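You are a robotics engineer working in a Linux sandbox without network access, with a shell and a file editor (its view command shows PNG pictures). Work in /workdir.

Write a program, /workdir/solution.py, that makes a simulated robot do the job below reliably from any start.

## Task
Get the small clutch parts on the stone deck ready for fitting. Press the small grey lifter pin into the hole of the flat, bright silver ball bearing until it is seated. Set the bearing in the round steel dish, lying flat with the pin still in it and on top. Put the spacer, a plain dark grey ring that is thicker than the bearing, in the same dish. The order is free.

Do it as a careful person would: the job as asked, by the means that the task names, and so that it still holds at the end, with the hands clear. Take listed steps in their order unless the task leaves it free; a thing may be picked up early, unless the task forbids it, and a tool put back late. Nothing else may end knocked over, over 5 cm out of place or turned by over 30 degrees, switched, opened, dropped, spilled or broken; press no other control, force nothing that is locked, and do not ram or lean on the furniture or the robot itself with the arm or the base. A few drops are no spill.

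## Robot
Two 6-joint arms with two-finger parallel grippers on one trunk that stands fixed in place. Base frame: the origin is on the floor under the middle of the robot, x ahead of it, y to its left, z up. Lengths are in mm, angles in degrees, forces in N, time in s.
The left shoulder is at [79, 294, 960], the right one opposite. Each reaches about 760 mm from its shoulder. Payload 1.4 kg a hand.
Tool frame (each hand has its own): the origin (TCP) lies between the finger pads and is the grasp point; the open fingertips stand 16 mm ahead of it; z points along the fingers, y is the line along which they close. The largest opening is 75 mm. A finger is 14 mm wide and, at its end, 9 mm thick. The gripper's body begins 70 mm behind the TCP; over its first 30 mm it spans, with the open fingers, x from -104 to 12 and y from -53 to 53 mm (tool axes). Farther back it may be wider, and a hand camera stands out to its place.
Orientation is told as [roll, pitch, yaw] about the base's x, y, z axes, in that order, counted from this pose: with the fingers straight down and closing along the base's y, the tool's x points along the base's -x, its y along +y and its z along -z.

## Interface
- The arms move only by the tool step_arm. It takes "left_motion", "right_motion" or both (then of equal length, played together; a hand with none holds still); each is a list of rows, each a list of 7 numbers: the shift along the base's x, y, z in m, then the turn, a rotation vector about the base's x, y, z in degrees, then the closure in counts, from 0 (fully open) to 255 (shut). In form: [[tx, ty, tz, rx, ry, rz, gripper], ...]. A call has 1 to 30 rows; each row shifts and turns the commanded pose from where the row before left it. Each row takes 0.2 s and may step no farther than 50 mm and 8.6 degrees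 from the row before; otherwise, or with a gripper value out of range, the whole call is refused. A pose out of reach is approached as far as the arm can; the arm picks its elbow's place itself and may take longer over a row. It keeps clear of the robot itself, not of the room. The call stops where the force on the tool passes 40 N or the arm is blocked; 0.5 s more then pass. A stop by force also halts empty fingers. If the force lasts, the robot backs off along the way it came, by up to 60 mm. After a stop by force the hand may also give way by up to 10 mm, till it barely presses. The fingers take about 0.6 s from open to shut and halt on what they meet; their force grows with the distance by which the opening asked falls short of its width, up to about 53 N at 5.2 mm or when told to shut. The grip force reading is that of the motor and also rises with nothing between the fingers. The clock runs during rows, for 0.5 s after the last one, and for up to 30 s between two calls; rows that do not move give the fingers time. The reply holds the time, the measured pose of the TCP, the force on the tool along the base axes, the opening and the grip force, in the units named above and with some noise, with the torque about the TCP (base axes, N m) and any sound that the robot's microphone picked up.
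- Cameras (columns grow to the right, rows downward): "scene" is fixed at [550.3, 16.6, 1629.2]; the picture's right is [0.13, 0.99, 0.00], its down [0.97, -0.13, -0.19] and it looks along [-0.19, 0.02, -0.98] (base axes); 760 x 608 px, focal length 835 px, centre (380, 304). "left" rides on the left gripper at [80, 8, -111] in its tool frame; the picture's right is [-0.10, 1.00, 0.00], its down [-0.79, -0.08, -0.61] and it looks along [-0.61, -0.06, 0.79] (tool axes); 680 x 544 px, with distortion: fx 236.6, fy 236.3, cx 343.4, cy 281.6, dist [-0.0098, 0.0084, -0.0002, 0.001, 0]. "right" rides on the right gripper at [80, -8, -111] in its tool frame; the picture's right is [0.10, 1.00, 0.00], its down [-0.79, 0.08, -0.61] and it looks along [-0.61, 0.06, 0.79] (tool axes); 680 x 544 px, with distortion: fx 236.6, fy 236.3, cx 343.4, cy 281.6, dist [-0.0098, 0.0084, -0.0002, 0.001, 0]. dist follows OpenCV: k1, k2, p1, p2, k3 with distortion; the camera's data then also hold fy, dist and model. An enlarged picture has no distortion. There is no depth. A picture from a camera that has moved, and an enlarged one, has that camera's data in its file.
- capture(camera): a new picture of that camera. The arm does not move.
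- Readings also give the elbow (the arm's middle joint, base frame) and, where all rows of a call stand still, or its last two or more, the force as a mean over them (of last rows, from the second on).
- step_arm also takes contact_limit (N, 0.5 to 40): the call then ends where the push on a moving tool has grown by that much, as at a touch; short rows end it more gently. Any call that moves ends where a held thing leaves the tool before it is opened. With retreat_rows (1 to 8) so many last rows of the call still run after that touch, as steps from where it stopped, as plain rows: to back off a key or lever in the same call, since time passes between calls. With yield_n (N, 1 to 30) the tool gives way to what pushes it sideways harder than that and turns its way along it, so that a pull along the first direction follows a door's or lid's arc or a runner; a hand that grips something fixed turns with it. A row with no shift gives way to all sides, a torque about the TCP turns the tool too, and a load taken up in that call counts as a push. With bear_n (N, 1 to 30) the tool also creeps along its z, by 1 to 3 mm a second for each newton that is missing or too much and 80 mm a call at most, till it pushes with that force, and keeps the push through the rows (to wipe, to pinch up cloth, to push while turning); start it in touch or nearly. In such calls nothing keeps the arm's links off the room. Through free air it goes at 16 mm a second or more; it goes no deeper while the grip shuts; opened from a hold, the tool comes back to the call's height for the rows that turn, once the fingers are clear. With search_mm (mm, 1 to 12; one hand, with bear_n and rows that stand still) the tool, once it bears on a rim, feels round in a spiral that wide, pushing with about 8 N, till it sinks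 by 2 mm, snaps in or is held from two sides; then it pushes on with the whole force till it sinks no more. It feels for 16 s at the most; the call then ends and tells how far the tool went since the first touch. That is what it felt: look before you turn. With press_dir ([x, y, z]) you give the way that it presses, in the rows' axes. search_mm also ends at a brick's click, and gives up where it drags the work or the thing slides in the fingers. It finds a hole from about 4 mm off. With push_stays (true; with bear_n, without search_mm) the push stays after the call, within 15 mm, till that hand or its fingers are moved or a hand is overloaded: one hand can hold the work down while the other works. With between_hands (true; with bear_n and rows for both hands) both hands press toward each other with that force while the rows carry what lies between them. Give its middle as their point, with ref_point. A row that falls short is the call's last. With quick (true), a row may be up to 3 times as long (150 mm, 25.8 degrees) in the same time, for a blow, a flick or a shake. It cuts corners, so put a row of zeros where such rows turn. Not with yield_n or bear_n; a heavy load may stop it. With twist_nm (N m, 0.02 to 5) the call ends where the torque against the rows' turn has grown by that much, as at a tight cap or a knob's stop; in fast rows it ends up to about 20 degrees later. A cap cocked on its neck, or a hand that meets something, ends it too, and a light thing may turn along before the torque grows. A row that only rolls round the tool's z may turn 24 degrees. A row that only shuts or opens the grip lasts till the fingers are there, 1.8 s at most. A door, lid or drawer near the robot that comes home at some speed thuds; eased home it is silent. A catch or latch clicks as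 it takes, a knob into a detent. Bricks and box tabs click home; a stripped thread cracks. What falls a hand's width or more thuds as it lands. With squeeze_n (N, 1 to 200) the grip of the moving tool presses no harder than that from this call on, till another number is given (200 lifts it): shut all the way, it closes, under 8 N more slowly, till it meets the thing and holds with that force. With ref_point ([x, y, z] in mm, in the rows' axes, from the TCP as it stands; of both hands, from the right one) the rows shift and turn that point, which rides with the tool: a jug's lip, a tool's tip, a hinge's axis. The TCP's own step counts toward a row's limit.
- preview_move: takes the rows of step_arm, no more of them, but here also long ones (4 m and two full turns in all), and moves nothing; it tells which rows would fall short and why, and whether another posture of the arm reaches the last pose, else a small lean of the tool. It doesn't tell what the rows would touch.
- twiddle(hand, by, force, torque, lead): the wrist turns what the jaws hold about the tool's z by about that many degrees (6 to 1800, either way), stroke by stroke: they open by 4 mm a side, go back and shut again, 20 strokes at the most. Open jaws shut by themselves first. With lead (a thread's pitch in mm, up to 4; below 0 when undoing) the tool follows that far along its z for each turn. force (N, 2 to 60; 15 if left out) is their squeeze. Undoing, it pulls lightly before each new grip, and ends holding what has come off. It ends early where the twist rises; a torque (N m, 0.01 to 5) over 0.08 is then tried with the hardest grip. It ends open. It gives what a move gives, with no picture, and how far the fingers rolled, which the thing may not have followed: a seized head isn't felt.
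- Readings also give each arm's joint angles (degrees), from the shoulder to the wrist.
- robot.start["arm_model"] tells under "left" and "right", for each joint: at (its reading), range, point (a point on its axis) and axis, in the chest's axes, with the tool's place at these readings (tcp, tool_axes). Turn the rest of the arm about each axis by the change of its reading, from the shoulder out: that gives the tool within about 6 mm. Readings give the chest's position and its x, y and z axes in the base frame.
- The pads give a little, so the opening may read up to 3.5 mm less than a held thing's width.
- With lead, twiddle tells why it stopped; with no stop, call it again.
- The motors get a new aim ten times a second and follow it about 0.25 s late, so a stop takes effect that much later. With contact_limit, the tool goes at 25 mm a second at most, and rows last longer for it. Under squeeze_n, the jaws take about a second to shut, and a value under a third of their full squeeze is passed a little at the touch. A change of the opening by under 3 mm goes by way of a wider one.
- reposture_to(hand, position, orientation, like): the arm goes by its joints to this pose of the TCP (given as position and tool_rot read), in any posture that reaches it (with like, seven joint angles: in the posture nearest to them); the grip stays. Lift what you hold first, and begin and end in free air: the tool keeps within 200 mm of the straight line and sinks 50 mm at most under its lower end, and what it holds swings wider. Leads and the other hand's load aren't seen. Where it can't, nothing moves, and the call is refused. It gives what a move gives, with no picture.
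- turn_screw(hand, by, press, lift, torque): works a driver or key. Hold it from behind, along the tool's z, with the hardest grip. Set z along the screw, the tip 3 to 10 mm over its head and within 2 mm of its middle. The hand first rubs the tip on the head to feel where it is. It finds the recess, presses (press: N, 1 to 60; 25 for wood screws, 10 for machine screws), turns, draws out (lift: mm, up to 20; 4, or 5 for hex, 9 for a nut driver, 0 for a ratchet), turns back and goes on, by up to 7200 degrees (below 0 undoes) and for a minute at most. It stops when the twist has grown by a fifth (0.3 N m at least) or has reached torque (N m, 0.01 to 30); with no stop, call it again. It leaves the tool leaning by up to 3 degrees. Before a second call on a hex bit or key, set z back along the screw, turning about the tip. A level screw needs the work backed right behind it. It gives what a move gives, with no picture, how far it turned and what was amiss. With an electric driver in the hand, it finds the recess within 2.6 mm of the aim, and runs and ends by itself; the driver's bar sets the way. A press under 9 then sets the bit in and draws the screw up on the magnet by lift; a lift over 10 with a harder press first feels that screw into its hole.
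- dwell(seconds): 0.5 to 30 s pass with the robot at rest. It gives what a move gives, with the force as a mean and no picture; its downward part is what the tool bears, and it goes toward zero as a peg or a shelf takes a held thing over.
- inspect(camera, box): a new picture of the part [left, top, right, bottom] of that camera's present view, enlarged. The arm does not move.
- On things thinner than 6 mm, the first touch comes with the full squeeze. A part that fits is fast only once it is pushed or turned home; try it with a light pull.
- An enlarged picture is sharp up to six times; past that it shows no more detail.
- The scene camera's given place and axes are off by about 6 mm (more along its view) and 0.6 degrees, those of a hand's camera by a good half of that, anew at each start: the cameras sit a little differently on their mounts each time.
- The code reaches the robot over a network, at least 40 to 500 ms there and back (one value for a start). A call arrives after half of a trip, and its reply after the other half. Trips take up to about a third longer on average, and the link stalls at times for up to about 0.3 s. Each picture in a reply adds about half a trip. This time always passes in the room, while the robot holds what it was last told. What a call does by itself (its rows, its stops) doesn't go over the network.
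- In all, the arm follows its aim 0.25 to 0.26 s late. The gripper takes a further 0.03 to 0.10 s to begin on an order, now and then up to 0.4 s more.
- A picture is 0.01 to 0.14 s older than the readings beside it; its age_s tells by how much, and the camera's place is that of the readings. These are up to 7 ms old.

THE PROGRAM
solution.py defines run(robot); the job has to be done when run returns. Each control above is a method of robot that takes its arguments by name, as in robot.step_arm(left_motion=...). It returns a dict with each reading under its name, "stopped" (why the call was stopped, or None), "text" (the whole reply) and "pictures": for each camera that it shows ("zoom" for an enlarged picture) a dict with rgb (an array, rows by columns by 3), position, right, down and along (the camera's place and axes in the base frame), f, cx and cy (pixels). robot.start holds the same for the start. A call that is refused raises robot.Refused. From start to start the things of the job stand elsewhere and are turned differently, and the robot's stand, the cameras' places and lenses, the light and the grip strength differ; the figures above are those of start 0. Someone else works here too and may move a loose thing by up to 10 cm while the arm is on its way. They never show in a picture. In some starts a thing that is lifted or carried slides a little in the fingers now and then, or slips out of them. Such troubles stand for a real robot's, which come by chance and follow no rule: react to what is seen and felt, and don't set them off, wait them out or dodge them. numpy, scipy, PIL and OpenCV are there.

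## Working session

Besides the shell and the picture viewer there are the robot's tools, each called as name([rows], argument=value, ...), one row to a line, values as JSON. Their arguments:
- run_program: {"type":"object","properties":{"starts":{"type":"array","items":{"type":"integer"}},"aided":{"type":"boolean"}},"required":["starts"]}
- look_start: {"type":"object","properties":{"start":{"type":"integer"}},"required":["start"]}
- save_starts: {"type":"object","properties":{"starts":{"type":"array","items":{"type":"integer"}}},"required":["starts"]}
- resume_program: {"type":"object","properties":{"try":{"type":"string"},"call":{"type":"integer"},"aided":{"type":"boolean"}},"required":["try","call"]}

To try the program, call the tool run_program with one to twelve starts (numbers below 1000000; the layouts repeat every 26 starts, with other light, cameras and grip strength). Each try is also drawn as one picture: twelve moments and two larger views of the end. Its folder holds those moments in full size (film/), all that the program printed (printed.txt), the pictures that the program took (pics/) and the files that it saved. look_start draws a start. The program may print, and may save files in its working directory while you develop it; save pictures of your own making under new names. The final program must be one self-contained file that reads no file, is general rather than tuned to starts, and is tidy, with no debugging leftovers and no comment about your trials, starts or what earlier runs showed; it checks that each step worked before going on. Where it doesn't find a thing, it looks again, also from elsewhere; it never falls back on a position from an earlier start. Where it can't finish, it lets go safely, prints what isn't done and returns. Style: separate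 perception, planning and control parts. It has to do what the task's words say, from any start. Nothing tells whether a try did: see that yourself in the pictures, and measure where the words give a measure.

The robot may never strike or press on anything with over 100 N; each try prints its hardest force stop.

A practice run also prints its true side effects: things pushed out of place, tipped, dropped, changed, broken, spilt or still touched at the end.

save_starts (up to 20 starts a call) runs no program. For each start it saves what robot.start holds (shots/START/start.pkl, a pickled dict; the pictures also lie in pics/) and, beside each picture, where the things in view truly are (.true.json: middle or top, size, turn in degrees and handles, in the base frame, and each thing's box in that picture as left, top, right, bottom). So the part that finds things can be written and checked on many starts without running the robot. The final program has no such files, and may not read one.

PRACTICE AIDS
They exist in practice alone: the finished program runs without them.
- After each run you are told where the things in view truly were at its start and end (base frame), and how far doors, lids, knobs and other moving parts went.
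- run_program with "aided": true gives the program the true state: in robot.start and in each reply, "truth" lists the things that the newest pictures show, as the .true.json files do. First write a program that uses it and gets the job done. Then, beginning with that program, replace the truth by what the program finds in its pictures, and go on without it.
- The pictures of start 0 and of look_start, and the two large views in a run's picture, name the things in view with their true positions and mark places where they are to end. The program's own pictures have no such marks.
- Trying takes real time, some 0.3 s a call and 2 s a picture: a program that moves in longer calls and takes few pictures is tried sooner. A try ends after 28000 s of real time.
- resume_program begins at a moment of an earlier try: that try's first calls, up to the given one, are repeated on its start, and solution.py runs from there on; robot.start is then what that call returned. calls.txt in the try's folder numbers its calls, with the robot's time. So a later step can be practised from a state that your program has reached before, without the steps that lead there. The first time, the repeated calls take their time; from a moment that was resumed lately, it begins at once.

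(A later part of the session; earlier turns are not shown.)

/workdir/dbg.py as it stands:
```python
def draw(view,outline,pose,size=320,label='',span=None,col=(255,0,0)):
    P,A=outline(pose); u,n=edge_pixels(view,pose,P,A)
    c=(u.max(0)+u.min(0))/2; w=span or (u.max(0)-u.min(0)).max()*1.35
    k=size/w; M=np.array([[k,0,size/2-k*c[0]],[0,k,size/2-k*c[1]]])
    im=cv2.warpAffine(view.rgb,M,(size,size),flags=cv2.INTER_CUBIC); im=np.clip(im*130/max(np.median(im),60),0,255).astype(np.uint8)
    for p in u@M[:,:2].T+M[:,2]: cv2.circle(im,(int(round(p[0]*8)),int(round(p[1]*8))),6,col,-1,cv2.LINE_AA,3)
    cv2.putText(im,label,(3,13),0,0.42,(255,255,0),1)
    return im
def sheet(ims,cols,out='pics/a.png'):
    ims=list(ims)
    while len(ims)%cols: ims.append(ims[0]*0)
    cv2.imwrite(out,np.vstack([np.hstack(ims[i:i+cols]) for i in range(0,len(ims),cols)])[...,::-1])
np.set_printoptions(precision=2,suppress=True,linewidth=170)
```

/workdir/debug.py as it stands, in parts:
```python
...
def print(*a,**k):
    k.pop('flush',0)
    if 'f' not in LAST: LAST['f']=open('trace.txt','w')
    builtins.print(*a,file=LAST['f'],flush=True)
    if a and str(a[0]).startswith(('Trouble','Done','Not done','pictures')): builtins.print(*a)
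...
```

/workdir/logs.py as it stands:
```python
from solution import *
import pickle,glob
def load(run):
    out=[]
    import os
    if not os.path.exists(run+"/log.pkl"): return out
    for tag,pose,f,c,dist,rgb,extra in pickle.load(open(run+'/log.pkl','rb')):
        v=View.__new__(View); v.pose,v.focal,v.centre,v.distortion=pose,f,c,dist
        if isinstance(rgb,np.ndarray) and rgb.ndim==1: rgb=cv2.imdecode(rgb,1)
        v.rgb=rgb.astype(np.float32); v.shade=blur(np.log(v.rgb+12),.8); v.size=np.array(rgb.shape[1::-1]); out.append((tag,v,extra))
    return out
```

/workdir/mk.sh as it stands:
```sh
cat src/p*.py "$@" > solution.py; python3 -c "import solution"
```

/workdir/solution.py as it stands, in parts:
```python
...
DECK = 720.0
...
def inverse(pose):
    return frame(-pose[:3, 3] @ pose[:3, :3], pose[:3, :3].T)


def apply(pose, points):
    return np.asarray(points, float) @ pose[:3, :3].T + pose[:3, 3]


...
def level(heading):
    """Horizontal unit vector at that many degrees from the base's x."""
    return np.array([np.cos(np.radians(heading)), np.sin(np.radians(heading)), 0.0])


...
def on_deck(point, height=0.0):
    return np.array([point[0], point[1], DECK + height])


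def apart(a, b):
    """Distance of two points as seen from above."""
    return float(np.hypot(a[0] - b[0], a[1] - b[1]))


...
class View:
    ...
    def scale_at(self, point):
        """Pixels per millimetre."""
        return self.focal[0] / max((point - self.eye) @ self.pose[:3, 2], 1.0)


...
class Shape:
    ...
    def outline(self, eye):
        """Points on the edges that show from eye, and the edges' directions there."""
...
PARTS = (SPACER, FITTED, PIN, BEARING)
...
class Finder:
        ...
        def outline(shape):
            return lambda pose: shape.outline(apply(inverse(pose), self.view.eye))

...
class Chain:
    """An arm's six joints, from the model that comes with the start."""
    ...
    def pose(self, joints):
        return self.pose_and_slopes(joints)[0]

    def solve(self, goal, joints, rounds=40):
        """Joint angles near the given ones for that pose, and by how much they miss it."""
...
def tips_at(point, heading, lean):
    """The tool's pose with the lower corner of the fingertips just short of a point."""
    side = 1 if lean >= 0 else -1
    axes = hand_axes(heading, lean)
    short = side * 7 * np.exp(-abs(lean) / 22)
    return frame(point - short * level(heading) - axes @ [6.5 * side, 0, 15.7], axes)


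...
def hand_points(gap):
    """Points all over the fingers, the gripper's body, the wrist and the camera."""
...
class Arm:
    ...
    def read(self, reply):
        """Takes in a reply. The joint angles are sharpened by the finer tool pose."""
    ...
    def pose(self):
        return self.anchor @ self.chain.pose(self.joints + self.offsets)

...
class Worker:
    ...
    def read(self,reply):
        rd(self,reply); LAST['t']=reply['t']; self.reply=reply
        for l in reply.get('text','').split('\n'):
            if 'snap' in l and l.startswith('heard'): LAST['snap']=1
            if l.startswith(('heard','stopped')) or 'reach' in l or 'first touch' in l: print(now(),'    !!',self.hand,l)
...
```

View /workdir/runs/021_start59/film.png

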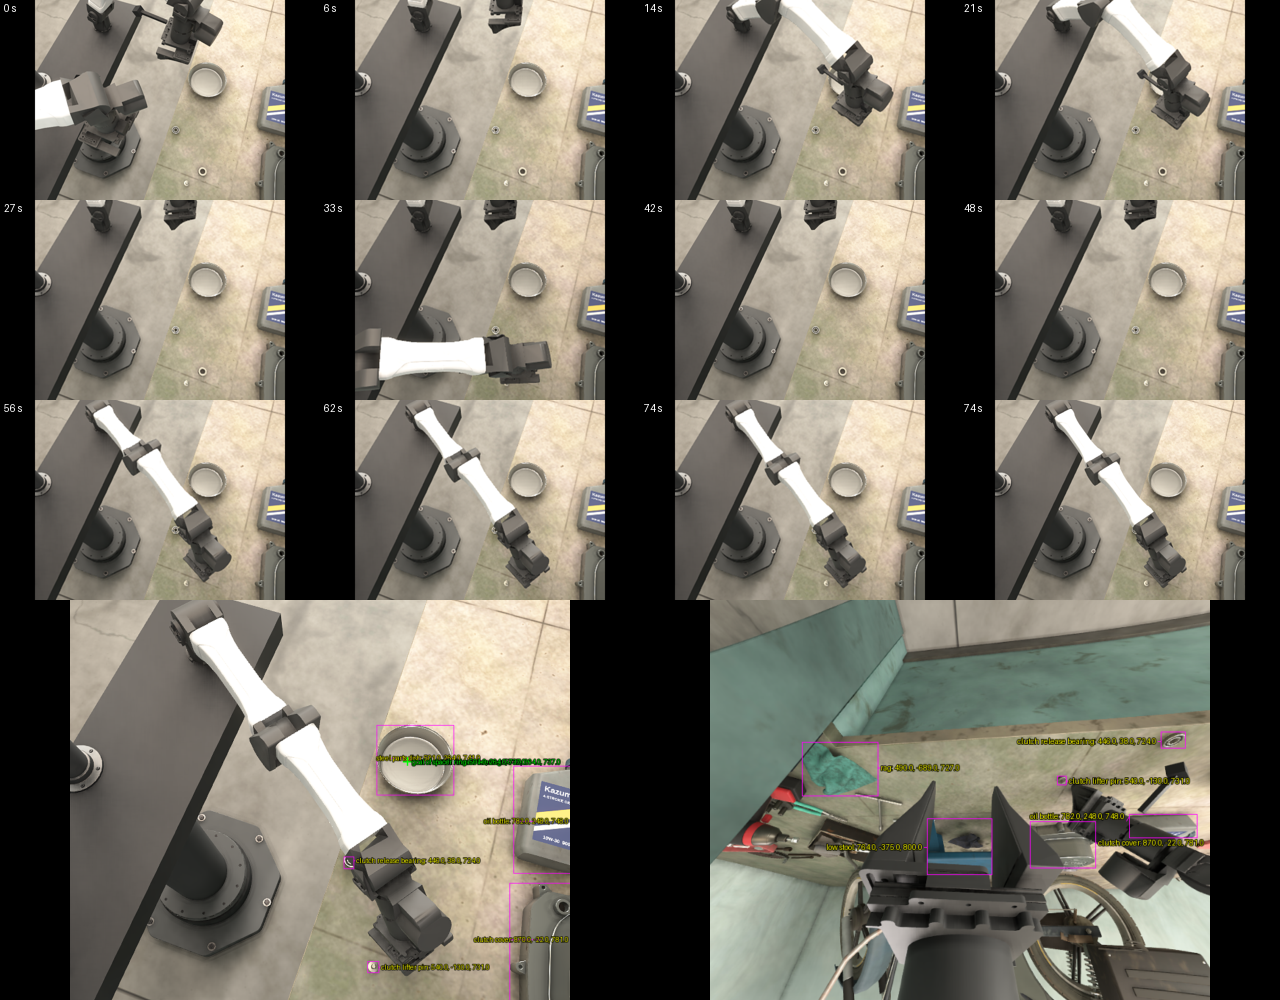

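```bash
cd /workdir; for s in 52 53 54 55 57 63 61; do echo "== $s"; grep -B0 -A2 "lower \[.*730\|open_to.* 0 gap" runs/021_start$s/trace.txt | grep "open_to\|lower\|Trouble" | uniq -f1 | cut -c1-130 | head -9; done; grep "recognise.* 73[0-9]\.[0-9]*\] t0" runs/021_start5[234]/trace.txt | cut -c1-200 | head -5; python3 - <<'E'
import json
t=json.load(open('shots/0/pics/000_scene.true.json')) if __import__('os').path.exists('shots/0/pics/000_scene.true.json') else None
print(t)
E
```

```text
== 52
  77.3       open_to left 0 gap 25.1 at [573.1   1.4 742.1] corner z 5.3
  85.5    lower [c0 [560. 163. 730.] h-15 lNone]
 103.8       open_to left 41 gap 40.8 at [558.6 162.8 751.5] corner z 14.7
 141.4       open_to right 0 gap 6.3 at [ 550.2 -136.3  750.6] corner z 13.6
 142.9       open_to right 0 gap 6.3 at [ 550.1 -136.3  750.6] corner z 13.6
 226.3       open_to left 0 gap 6.2 at [459.1 -37.8 751.7] corner z 14.7
 235.7    lower [c0 [524.  183.8 730. ] h-14 lNone]
 252.5       open_to left 22 gap 22.1 at [525.1 183.1 763.3] corner z 26.4
== 53
  68.2       open_to left 0 gap 25.1 at [636.3 -28.6 741. ] corner z 5.4
  69.6       open_to left 0 gap 25.1 at [636.3 -28.5 741. ] corner z 5.4
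  76.7    lower [c0 [600. 183. 730.] h-12 lNone]
  88.7       open_to left 41 gap 40.9 at [595.7 183.6 753.5] corner z 18.0
 123.8       open_to right 0 gap 6.6 at [ 537.6 -179.5  749.7] corner z 12.7
 219.1       open_to left 0 gap 6.2 at [518.6  44.1 749.8] corner z 12.8
 220.5       open_to left 0 gap 6.2 at [518.6  43.9 749.9] corner z 12.9
 227.0    lower [c0 [555.2 195.  730. ] h-12 lNone]
 244.7       open_to left 22 gap 22.1 at [553.2 195.2 763.7] corner z 26.7
== 54
  76.3       open_to right 0 gap 27.4 at [ 642.9 -111.8  739.8] corner z 3.5
  77.8       open_to right 0 gap 27.4 at [ 642.9 -111.7  739.8] corner z 3.5
 126.5       open_to right 0 gap 25.0 at [ 637.2 -118.3  738.9] corner z 2.5
 136.4    lower [c15 [545.2 112.  730. ] h40 lNone]
 151.0       open_to right 41 gap 41.0 at [542.1 109.2 752. ] corner z 15.8
 207.9       open_to right 0 gap 6.3 at [ 578.9 -134.5  750.9] corner z 13.9
 209.4       open_to right 0 gap 6.3 at [ 579.  -134.6  750.9] corner z 13.9
 296.1       open_to left 0 gap 6.3 at [510.  -30.4 750.8] corner z 13.8
 305.0    lower [c7 [586.8 136.  730. ] h-17 lNone]
== 55
 126.7       open_to left 0 gap 24.9 at [494.8 -51.7 742.8] corner z 5.8
 136.8    lower [c0 [587. 231. 730.] h-7 lNone]
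 151.7       open_to left 41 gap 41.3 at [589.4 230.2 756.4] corner z 19.4
 187.5       open_to right 0 gap 6.5 at [ 571.5 -125.8  748.7] corner z 11.7
 276.5       open_to left 0 gap 6.1 at [478.3 -17.1 749.9] corner z 12.9
 277.9       open_to left 0 gap 6.1 at [478.3 -17.1 749.8] corner z 12.9
 286.3    lower [c0 [551.  251.8 730. ] h-6 lNone]
 303.9       open_to left 22 gap 22.3 at [548.9 250.7 763.6] corner z 26.6
== 57
 131.2       open_to right 0 gap 25.1 at [641.2 -83.7 737.1] corner z 0.4
 133.0       open_to right 0 gap 25.1 at [641.3 -83.7 737.2] corner z 0.5
 199.2       open_to left 0 gap 25.4 at [530.3  44.6 742.1] corner z 5.1
 201.0       open_to left 0 gap 25.4 at [530.4  44.6 742.1] corner z 5.1
 209.2    lower [c0 [549. 242. 730.] h-7 lNone]
 228.6       open_to left 41 gap 41.0 at [550.4 242.4 750.6] corner z 13.6
 270.2       open_to right 0 gap 6.1 at [ 581.3 -133.1  749.9] corner z 12.9
 372.1       open_to left 0 gap 6.3 at [497.7 -27.1 749.5] corner z 12.5
 383.5    lower [c0 [513.  262.8 730. ] h-5 lNone]
== 63
  97.6       open_to right 0 gap 27.6 at [ 574.7 -195.5  740.2] corner z 3.4
  99.4       open_to right 0 gap 27.6 at [ 574.7 -195.5  740.3] corner z 3.5
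 110.0    lower [c0 [468.2 129.  730. ] h46 lNone]
 126.5       open_to right 44 gap 43.8 at [468.8 128.9 751. ] corner z 14.2
 182.1       open_to right 0 gap 6.2 at [ 487.9 -185.5  749. ] corner z 12.0
 183.8       open_to right 0 gap 6.2 at [ 488.  -185.5  749. ] corner z 12.0
 279.4       open_to left 0 gap 6.5 at [418.7 -76.5 748.9] corner z 12.0
 290.5    lower [c2 [509.8 153.  730. ] h-18 lNone]
 309.8       open_to left 22 gap 22.4 at [508.5 153.1 758.5] corner z 21.5
== 61
  75.3       open_to right 0 gap 27.1 at [ 633.1 -123.9  741.4] corner z 4.8
 124.9       open_to right 0 gap 24.8 at [ 620.9 -148.2  741.9] corner z 5.1
 135.1    lower [c0 [499.2 103.  730. ] h43 lNone]
Trouble: the spacer does not come down on its place.
 206.2       open_to left 0 gap 27.6 at [448.6  14.2 741.3] corner z 4.3
 220.2    lower [c0 [538. 185. 730.] h-14 lNone]
 280.3       open_to right 0 gap 6.0 at [ 523.5 -140.1  751.4] corner z 14.4
 393.3       open_to left 0 gap 6.2 at [458.1 -36.  750.7] corner z 13.7
 394.8       open_to left 0 gap 6.2 at [458.1 -36.1 750.7] corner z 13.7
runs/021_start52/trace.txt: 112.2    recognise [565.6 160.9 730. ] -> <spacer [564.7 162.6 730.2] t0 s0.75> #12
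runs/021_start52/trace.txt: 194.5    recognise [565.6 160.9 730. ] -> <spacer [564.7 162.6 730.2] t0 s0.75> #24
runs/021_start52/trace.txt: 260.7    recognise [565.6 160.9 730. ] -> <spacer [564.8 162.5 730.2] t0 s0.73> #33
runs/021_start53/trace.txt:  96.7    recognise [604.  182.1 730. ] -> <spacer [603.1 183.7 730.1] t0 s0.64> #11
runs/021_start53/trace.txt: 188.2    recognise [604.  182.1 730. ] -> <spacer [603.1 183.7 730.1] t0 s0.64> #33
{'time_s': 0.0, 'things': [{'name': 'clutch release bearing', 'centre': [460.0, -123.0, 724.0], 'size': [28.0, 26.0, 8.0], 'yaw': -48.0, 'tilt': 0, 'foot_top_z': [720.0, 728.0], 'box': [228, 396, 255, 422]}, {'name': 'steel parts dish', 'centre': [523.0, 166.0, 741.0], 'size': [150.0, 146.0, 42.0], 'yaw': -120.0, 'tilt': 0, 'foot_top_z': [720.0, 762.0], 'box': [449, 357, 595, 505]}, {'name': 'spacer ring', 'centre': [566.0, 5.0, 727.0], 'size': [30.0, 26.0, 14.0], 'yaw': -31.0, 'tilt': 0, 'foot_top_z': [720.0, 734.0], 'box': [358, 478, 387, 507]}, {'name': 'clutch lifter pin', 'centre': [540.0, -130.0, 731.0], 'size': [19.0, 19.0, 22.0], 'yaw': -90.0, 'tilt': 0, 'foot_top_z': [720.0, 742.0], 'box': [233, 476, 251, 494]}]}
```

```bash
cd /workdir; f(){ echo "=== $1"; grep -v "find_dish" runs/021_start$1/trace.txt | sed -n "$2" | cut -c1-180; }; f 60 7,22p;  f 62 9,40p; grep -B12 -A12 "left the tool" runs/021_start54/trace.txt | cut -c1-170 | head -30
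```

```text
=== 60
  35.1       fix [10.5 -2.3 -0.3 -0.3 -2.2 -1.6] z 215 front 496
  44.0    recognise [599.5 -27.2 720. ] -> <bearing [599.5 -25.1 720.2] t0 s0.99> #0
  44.0    recognise [ 608.4 -191.1  720. ] -> <pin [ 608.6 -190.1  720. ] t0 s0.91> #1
  44.0    recognise [673.   15.5 720. ] -> <spacer [673.   18.1 720.1] t0 s0.74> #2
  44.0 take left <spacer [673.   18.1 720.1] t0 s0.74> [c78 [673.   18.1 720.1] h-25 l42]
  52.2       open_to left 47 gap 46.8 at [333.9 347.9 947.1] corner z 210.2
  61.6       fix [ 2.6 -1.4  1.3  0.1  0.4 -0.3] z 103 front 496
  61.6    see left <spacer [673.   18.1 720.1] t0 s0.74> 10 -> <spacer [672.7  18.5 720.8] t0 s0.76> #3
  69.9       fix None z 64 front 496
  69.9    see left <spacer [672.7  18.5 720.8] t0 s0.76> 5 -> None #5
Trouble: the spacer is not where it was.
  69.9 survey 
  79.5    recognise [599.5 -27.2 720. ] -> <bearing [599.5 -25.1 720.2] t0 s0.99> #6
  79.5    recognise [ 608.4 -191.1  720. ] -> <pin [ 608.6 -190.1  720. ] t0 s0.92> #7
  79.5    recognise [673.   15.5 720. ] -> <spacer [673.   18.1 720.1] t0 s0.74> #8
  79.5 take left <spacer [673.   18.1 720.1] t0 s0.74> [c75 [673.   18.1 720.1] h-25 l42]
=== 62
  41.9    recognise [ 593.6 -180.6  720. ] -> <pin [ 592.9 -178.1  720. ] t0 s0.73> #1
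  41.9    recognise [536.9 -77.2 720. ] -> <spacer [537.9 -74.5 720.1] t0 s0.80> #2
  41.9 take left <spacer [537.9 -74.5 720.1] t0 s0.80> [c0 [537.9 -74.5 720.1] h-38 l34]
  48.5       open_to left 47 gap 47.2 at [332.9 347.7 947. ] corner z 210.1
  57.9       fix [ 1.5  1.6 -3.7  0.2  0.1 -0. ] z 128 front 480
  57.9    see left <spacer [537.9 -74.5 720.1] t0 s0.80> 10 -> <spacer [537.  -73.8 721.1] t0 s0.99> #3
  62.5       fix [-0.3 -0.1 -0.4 -0.  -0.1 -0. ] z 88 front 480
  62.5    see left <spacer [537.  -73.8 721.1] t0 s0.99> 5 -> <spacer [537.2 -73.8 720.8] t0 s0.97> #4
  69.5    see left <spacer [537.2 -73.8 720.8] t0 s0.97> 5 -> <spacer [537.1 -74.4 720.7] t0 s0.91> #5
  71.4       open_to left 0 gap 25.1 at [533.7 -71.5 742. ] corner z 5.3
  72.8       open_to left 0 gap 25.1 at [533.7 -71.5 742. ] corner z 5.3
  72.8       held spacer d [-0.1  0.1  0.3 -0.4 -0.1  0.3] lean 34.0 s0.83
  72.8 deliver left
  76.2     !! left stopped in row 10 (left hand): the held thing left the tool; the commanded pose is now the measured one
Trouble: the left arm was stopped: stopped in row 10 (left hand): the held thing left the tool; the commanded pose is now the measured one.
  77.8       open_to left 16 gap 16.0 at [533.4 -71.4 793.3] corner z 56.7
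  77.8 survey 
  86.6    recognise [ 514.  -179.6  720. ] -> <bearing [ 513.3 -177.2  720.1] t0 s0.98> #7
  86.6    recognise [ 593.6 -180.6  720. ] -> <pin [ 592.9 -178.1  720. ] t0 s0.72> #8
  86.6    recognise [547.8 -57.3 720. ] -> <bearing [548.7 -59.8 720. ] t0 s0.27> #9
  86.6    recognise [856.  320.5 720. ] -> <bearing [867.6 335.9 720. ] t0 s0.14> #10
  86.6    recognise [835.2 -97.1 720. ] -> <spacer [835.4 -94.1 720. ] t0 s0.35> #11
  86.6    recognise [835.2 252.9 720. ] -> <spacer [836.9 253.6 720. ] t0 s-0.02> #12
  86.6    recognise [ 800.4 -302.8  720. ] -> <pin [ 788.3 -309.2  720. ] t0 s0.08> #13
  86.6    recognise [ 789.4 -344.6  720. ] -> <bearing with t [ 780.5 -337.2  720. ] t0 s0.05> #14
  86.6    recognise [ 439.5 -288.9  720. ] -> <pin [ 448.7 -299.6  720. ] t0 s0.05> #15
  86.6    recognise [796.4  93.8 720. ] -> <pin [794.1 105.4 720. ] t0 s0.15> #16
  86.6    recognise [547.8 -57.3 720. ] -> <spacer [543.  -52.7 734.9] t90 s0.91> #17
Trouble: the spacer is out of reach.
  86.6 survey 
  86.6    recognise [ 514.  -179.6  720. ] -> <bearing [ 513.3 -177.2  720.1] t0 s0.98> #18
  86.6    recognise [ 593.6 -180.6  720. ] -> <pin [ 592.9 -178.1  720. ] t0 s0.72> #19
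  44.1    recognise [ 758.1 -441.7  720. ] -> <spacer [ 742.5 -446.2  720. ] t0 s0.03> #9
  44.1 take right <spacer [ 646.  -110.8  719.9] t0 s0.85> [c0 [ 646.  -110.8  719.9] h18 l38]
  56.7       open_to right 47 gap 47.2 at [ 334.9 -348.7  945.3] corner z 208.3
  65.5       fix [-1.  -0.5  0.8 -0.   0.2  0.1] z 120 front 479
  65.5    see right <spacer [ 646.  -110.8  719.9] t0 s0.85> 10 -> <spacer [ 647.  -110.5  719.2] t0 s0.97> #10
  70.6       fix [0.  0.1 0.2 0.1 0.  0.1] z 77 front 479
  70.6    see right <spacer [ 647.  -110.5  719.2] t0 s0.97> 5 -> <spacer [ 647.3 -110.3  719.3] t0 s0.96> #11
  74.1    see right <spacer [ 647.3 -110.3  719.3] t0 s0.96> 5 -> <spacer [ 646.6 -110.2  718.8] t0 s0.87> #12
  76.3       open_to right 0 gap 27.4 at [ 642.9 -111.8  739.8] corner z 3.5
  77.8       open_to right 0 gap 27.4 at [ 642.9 -111.7  739.8] corner z 3.5
  77.8       held spacer d [-0.1  0.  -0.  -0.   0.1  0. ] lean 38.1 s0.87
  77.8 deliver right
  81.3     !! right stopped in row 11 (right hand): the held thing left the tool; the commanded pose is now the measured one
Trouble: the right arm was stopped: stopped in row 11 (right hand): the held thing left the tool; the commanded pose is now the measured one.
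  83.1       open_to right 16 gap 16.3 at [ 643.5 -112.9  790.8] corner z 54.4
  83.1 survey 
  91.3    find_dish  -> <dish [566. 124. 720.] t0 s0.66> 
  91.3    recognise [ 545.4 -186.2  720. ] -> <bearing [ 543.8 -184.7  719.9] t0 s0.92> #14
  91.3    recognise [ 579.2 -135.5  720. ] -> <pin [ 579.3 -132.9  720. ] t0 s0.54> #15
  91.3    recognise [ 638.8 -119.6  720. ] -> <spacer [ 640.9 -117.   719.8] t0 s0.84> #16
  91.3    recognise [819.8 -55.  720. ] -> <bearing [814.9 -55.  720. ] t0 s0.25> #17
  91.3    recognise [823.7  90.2 720. ] -> <pin [826.5  92.7 720. ] t0 s0.28> #18
  91.3    recognise [ 756.1 -474.5  720. ] -> <pin [ 750.5 -484.1  720. ] t0 s0.10> #19
  91.3    recognise [828.7 345.7 720. ] -> <bearing [842.5 349.  720. ] t0 s0.08> #20
  91.3    recognise [811.8 288.  720. ] -> <spacer [813.9 288.9 720. ] t0 s-0.01> #21
  91.3    recognise [ 447.9 -327.4  720. ] -> <pin [ 449.6 -333.2  720. ] t0 s0.05> #22
```

```bash
cd /workdir; cat > t_log.py <<'E'
from logs import *
import sys
exec(open('dbg.py').read())
SH={s.name:s for s in PARTS}
ims=[]
for spec in sys.argv[1:]:
    run,idx=spec.split(':'); L=load(glob.glob('runs/%s_start%s'%tuple(run.split('.')))[0])
    for i in map(int,idx.split(',')):
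        tag,v,e=L[i]; lab=f'{run} #{i} {tag}'
        if tag=='see': s=SH[e[0]]; pose=e[3][0] if e[3] else e[1]; lab+=' %.2f'%e[3][1] if e[3] else ' None'
        elif tag=='held': s=SH[e[0]]; pose=e[1]; lab+=' %.2f'%e[2]
        elif tag=='recognise': s=SH[e[1][0]]; pose=e[1][1]; lab+=' %.2f'%e[1][2]
        else:
            im=cv2.resize(v.rgb.astype(np.uint8),(340,340)); cv2.putText(im,lab,(3,13),0,0.42,(255,255,0),1); ims.append(im); continue
        ims.append(draw(v,lambda p:s.outline(apply(inverse(p),v.eye)),pose,340,lab,span=62*v.scale_at(pose[:3,3])))
sheet(ims,min(len(ims),5))
E
python3 t_log.py 021.60:3,4,5 021.54:15; python3 - <<'E'
import pickle
from solution import *
start=pickle.load(open('shots/0/start.pkl','rb')); c=Chain(start,'left'); print(c.low,c.high,c.points,c.stretch)
for lean in (22,34,46,52):
    out=[]
    for r in range(500,740,20):
        g=tips_at(on_deck(c.foot+r*level(-30),4),-30,lean); j,m=c.solve(g,np.array([30.,40,90,20,90,0])); out.append(f'{r}:{j[2]:.0f}' if m<1 else '-')
    print(lean,*out)
E
```

```text
(no output)
```

View /workdir/pics/a.png

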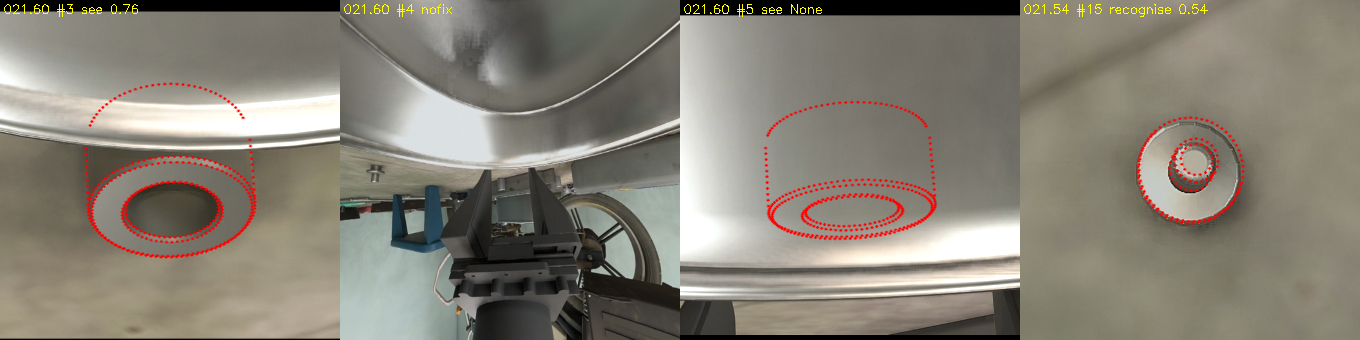

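```bash
cd /workdir; rm -f trace.txt; sh mk.sh; python3 - <<'E'
import pickle
from solution import *
np.set_printoptions(precision=0,suppress=True)
start=pickle.load(open('shots/0/start.pkl','rb')); c=Chain(start,'left'); print(c.low,c.high,c.points.tolist(),c.stretch)
for lean in (22,34,46,52):
    out=[]
    for r in range(500,760,20):
        g=tips_at(on_deck(c.foot+r*level(-30),4),-30,lean); j,m=c.solve(g,np.array([30.,40,90,20,90,0])); out.append(f'{r}:{j[2]:.0f}' if m<1 else '-')
    P=apply(g,hand_points(47)); print(lean,*out, 'wrist z',apply(g,c.wrist)[2].round(),'low',(P[hand_points(47)[:,2]<-10,2].min()-DECK).round())
import json,glob
for s in range(26):
    T={t['name']:t['centre'] for f in glob.glob(f'shots/{s}/pics/*.true.json') for t in json.load(open(f))['things']}
    o=[]
    for n in ('spacer ring','clutch release bearing','clutch lifter pin','steel parts dish'):
        if n in T: p=T[n]; o.append(f"{n[-7:]} ({p[0]:.0f},{p[1]:.0f}) L{apart(p,(60,300)):.0f} R{apart(p,(60,-300)):.0f}")
    if any(min(apart(T[n],(60,300)),apart(T[n],(60,-300)))>610 for n in ('spacer ring','clutch release bearing','steel parts dish')): print(s,*o,sep=' | ')
E
```

```text
[-148.  -88.    2.  -88.    2. -118.] [173. 118. 175.  88. 178. 118.] [[60.0, 299.9, 919.0], [79.1, 293.9, 959.9], [146.7, 272.5, 1214.2], [386.4, 196.9, 1192.9], [423.3, 185.3, 1118.5], [385.3, 197.5, 1083.6]] 516.2406403529269
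22 500:81 520:73 540:63 560:51 580:33 - - - - - - - - wrist z 980.0 low 37.0
34 500:100 520:93 540:86 560:78 580:69 600:59 620:45 - - - - - - wrist z 965.0 low 33.0
46 500:114 520:108 540:102 560:95 580:88 600:81 620:72 640:62 660:50 680:31 - - - wrist z 938.0 low 28.0
52 500:120 520:114 540:108 560:102 580:95 600:88 620:81 640:72 660:63 680:50 700:31 - - wrist z 921.0 low 14.0
1 | er ring (641,-33) L670 R639 | bearing (543,22) L557 R580 | ter pin (540,-180) L679 R495 | ts dish (574,180) L528 R703
2 | er ring (658,-107) L723 R628 | bearing (555,-182) L691 R509 | ts dish (576,130) L543 R672
4 | er ring (715,-13) L726 R715 | bearing (531,-145) L648 R496 | ter pin (590,-130) L682 R557 | ts dish (569,28) L577 R606
5 | er ring (654,-78) L704 R634 | bearing (496,-39) L552 R508 | ter pin (590,-130) L682 R557 | ts dish (532,243) L475 R719
6 | er ring (656,14) L661 R674 | bearing (479,-93) L574 R467 | ts dish (582,243) L525 R753
8 | er ring (654,27) L654 R678 | bearing (581,-16) L609 R593 | ter pin (590,-180) L715 R543 | ts dish (546,98) L526 R628
9 | er ring (653,-112) L722 R622 | bearing (581,-138) L681 R546 | ter pin (540,-130) L644 R509 | ts dish (534,123) L506 R635
12 | er ring (671,93) L645 R726 | bearing (473,-5) L513 R508 | ter pin (540,-130) L644 R509 | ts dish (489,239) L433 R689
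17 | er ring (648,-13) L666 R654 | bearing (473,-49) L541 R483 | ter pin (540,-80) L612 R528 | ts dish (561,154) L522 R676
20 | er ring (643,-4) L657 R654 | bearing (684,-135) L761 R645 | ter pin (590,-180) L715 R543 | ts dish (631,112) L601 R704
23 | er ring (606,-23) L634 R612 | bearing (536,-56) L594 R535 | ter pin (590,-180) L715 R543 | ts dish (620,110) L591 R694
```

```bash
cd /workdir; grep "find_dish\|take\|deliver\|put_down\|Trouble\|lower" runs/021_start61/trace.txt | cut -c1-130 | head -24; for s in 52 53 54 55 57 61 63; do grep "work_in\|lifts_bearing\|snap" runs/021_start$s/trace.txt | cut -c1-90 | tr '\n' '|'; echo; done; grep -h "held" runs/021_start*/trace.txt | grep -v left.the | awk '{print $NF}' | sort | head -12 | tr '\n' ' '; grep -h "held" runs/021_start*/trace.txt | grep " d \[ *-\?[3-9]\|lean [0-9.]* s0.[345]" | head
```

```text
  44.4    find_dish  -> <dish [520. 115. 720.] t0 s0.69> 
  44.4 take right <spacer [ 638.9 -121.1  720.1] t0 s0.80> [c80 [ 638.9 -121.1  720.1] h17 l34]
  76.8 deliver right
Trouble: the right arm was stopped: stopped in row 2 (right hand): the held thing left the tool; the commanded pose is now the mea
  91.6    find_dish  -> <dish [520. 115. 720.] t0 s0.69> 
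  91.6 take right <spacer [ 624.9 -147.1  720. ] t0 s0.70> [c80 [ 624.9 -147.1  720. ] h15 l30]
 126.5 deliver right
 135.1    find_dish  -> <dish [520. 116. 720.] t0 s0.46> 
 135.1    lower [c0 [499.2 103.  730. ] h43 lNone]
Trouble: the spacer does not come down on its place.
 150.2 put_down right [c0 [450.  10. 720.] h38 lNone]
 155.9    lower [c0 [450.  10. 720.] h38 lNone]
 178.0    find_dish  -> <dish [520. 115. 720.] t0 s0.69> 
 178.0 take left <spacer [451.6  11.3 720. ] t0 s0.65> [c2 [451.6  11.3 720. ] h-36 l22]
 207.8 deliver left
 214.3    find_dish  -> <dish [514. 185. 720.] t0 s0.37> 
 220.2    find_dish  -> <dish [515. 185. 720.] t0 s0.50> 
 220.2    lower [c0 [538. 185. 730.] h-14 lNone]
 244.2    find_dish  -> <dish [514. 186. 720.] t0 s0.72> 
 244.2 take right <pin [ 524.9 -140.   720. ] t0 s0.88> [c0 [ 524.9 -140.   720. ] h19 l22]
 318.1 deliver right
 318.1 put_down right [c64 [460. -40. 720.] h33 lNone]
 325.0    lower [c64 [460. -40. 720.] h33 lNone]
 353.0    find_dish  -> <dish [514. 186. 720.] t0 s0.72> 
 164.8    work_in right 22.8 -> True off [-5.5 -0.4  3.4]| 167.9     !! right heard: snap| 171.9    lifts_bearing right -> True |
 156.7    work_in right 33.8 -> True off [ 0.9 -0.   3.7]| 159.5     !! right heard: snap| 163.3    lifts_bearing right -> True |
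 231.8    work_in right 13.4 -> True off [0.6 0.  4.2]| 235.0     !! right heard: snap| 239.1    lifts_bearing right -> True |
 206.9    work_in right 25.9 -> False off [ 4.2 -0.4 13.4]| 210.2    lifts_bearing right -> True | 216.5     !! right heard: snap|
 302.8    work_in right 31.1 -> True off [ 0.6 -0.1  4.5]| 306.5     !! right heard: snap| 310.6    lifts_bearing right -> True |
 310.9    work_in right 66.8 -> True off [ 0.2 -0.   5.1]| 314.1     !! right heard: snap| 318.1    lifts_bearing right -> True |
 211.7    work_in right 22.7 -> True off [0.8 0.1 4.4]| 215.6     !! right heard: snap| 219.8    lifts_bearing right -> True |
s0.58 s0.64 s0.66 s0.68 s0.69 s0.70 s0.70 s0.70 s0.71 s0.71 s0.72 s0.73  210.2       held bearing with the pin d [ 0.   0.1 -0.1 -0.2 -0.3  0.1] lean 21.3 s0.58
```

```bash
cd /workdir; awk '$1>185 && $1<235' runs/021_start55/trace.txt | cut -c1-170; awk '$1>150 && $1<172' runs/021_start52/trace.txt | cut -c1-170
```

```text
 185.6    see right <pin [ 573.3 -125.3  720. ] t0 s0.89> 5 -> <pin [ 573.  -125.   719.6] t0 s0.92> #23
 187.5       open_to right 0 gap 6.5 at [ 571.5 -125.8  748.7] corner z 11.7
 189.0       open_to right 0 gap 6.5 at [ 571.5 -125.8  748.7] corner z 11.7
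 189.0       held pin d [-0.3 -0.1 -0.   0.3  0.  -0.1] lean 21.8 s0.83
 193.2       fix [ 1.1 -1.6 -0.1 -0.2  0.  -0.2] z 127 front 448
 193.2    see right <bearing [551.4 -61.6 720. ] t0 s0.79> 8 -> <bearing [552.  -61.6 719.5] t0 s0.98> #25
 193.2       held pin d [-0.2  0.   0.3  0.  -0.3 -0. ] lean 21.6 s0.86
 202.9    see right <bearing [552.  -61.6 719.5] t0 s0.98> 6 -> <bearing [558.2 -57.9 720.1] t0 s0.68> #27
 206.9    see right <bearing [558.2 -57.9 720.1] t0 s0.68> 6 -> None #28
 206.9    work_in right 25.9 -> False off [ 4.2 -0.4 13.4]
 210.2       held bearing with the pin d [ 0.   0.1 -0.1 -0.2 -0.3  0.1] lean 21.3 s0.58
 210.2    lifts_bearing right -> True 
 216.5     !! right heard: snap
 216.5       pushed 8 foot [553.7 -59.8 719. ] miss [ -6.   -2.5 -11.5  -0.5   1.1   0.1] F [-1.5, -0.4, 6.9]
 216.5 deliver right
 216.5 put_down right [c63 [480. -20. 720.] h34 lNone]
 221.9       fix [ 1.1  0.3 -0.5 -0.2  0.1  0. ] z 124 front 448
 221.9    lower [c63 [480. -20. 720.] h34 lNone]
 221.9       held bearing with the pin d [ 0.5  0.  -0.1  0.1  2.4 -0. ] lean 23.7 s0.70
 231.7       open_to right 22 gap 22.3 at [478.3 -21.1 750.6] corner z 13.6
 234.5 survey 
 153.6    see right <bearing [ 468.9 -128.1  721. ] t0 s0.96> 6 -> <bearing [ 469.  -128.2  721.4] t0 s0.86> #19
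 164.8       pushed 4 foot [ 464.  -130.7  724.8] miss [-3.7 -1.9 -2.6 -0.4  0.6 -0.1] F [-3.9, -1.6, 4.7]
 164.8    see right <bearing [ 469.  -128.2  721.4] t0 s0.86> 6 -> None #20
 164.8    work_in right 22.8 -> True off [-5.5 -0.4  3.4]
 167.9     !! right heard: snap
 167.9       pushed 8 foot [ 463.5 -131.   720.1] miss [-0.5 -0.3 -1.8  0.   0.1  0. ] F [-1.9, -0.7, 8.5]
 171.9       held bearing with the pin d [ 0.4  0.  -0.3 -0.1  0.3  0.1] lean 23.1 s0.77
 171.9    lifts_bearing right -> True 
 171.9 deliver right
 171.9 put_down right [c63 [460. -40. 720.] h33 lNone]
```

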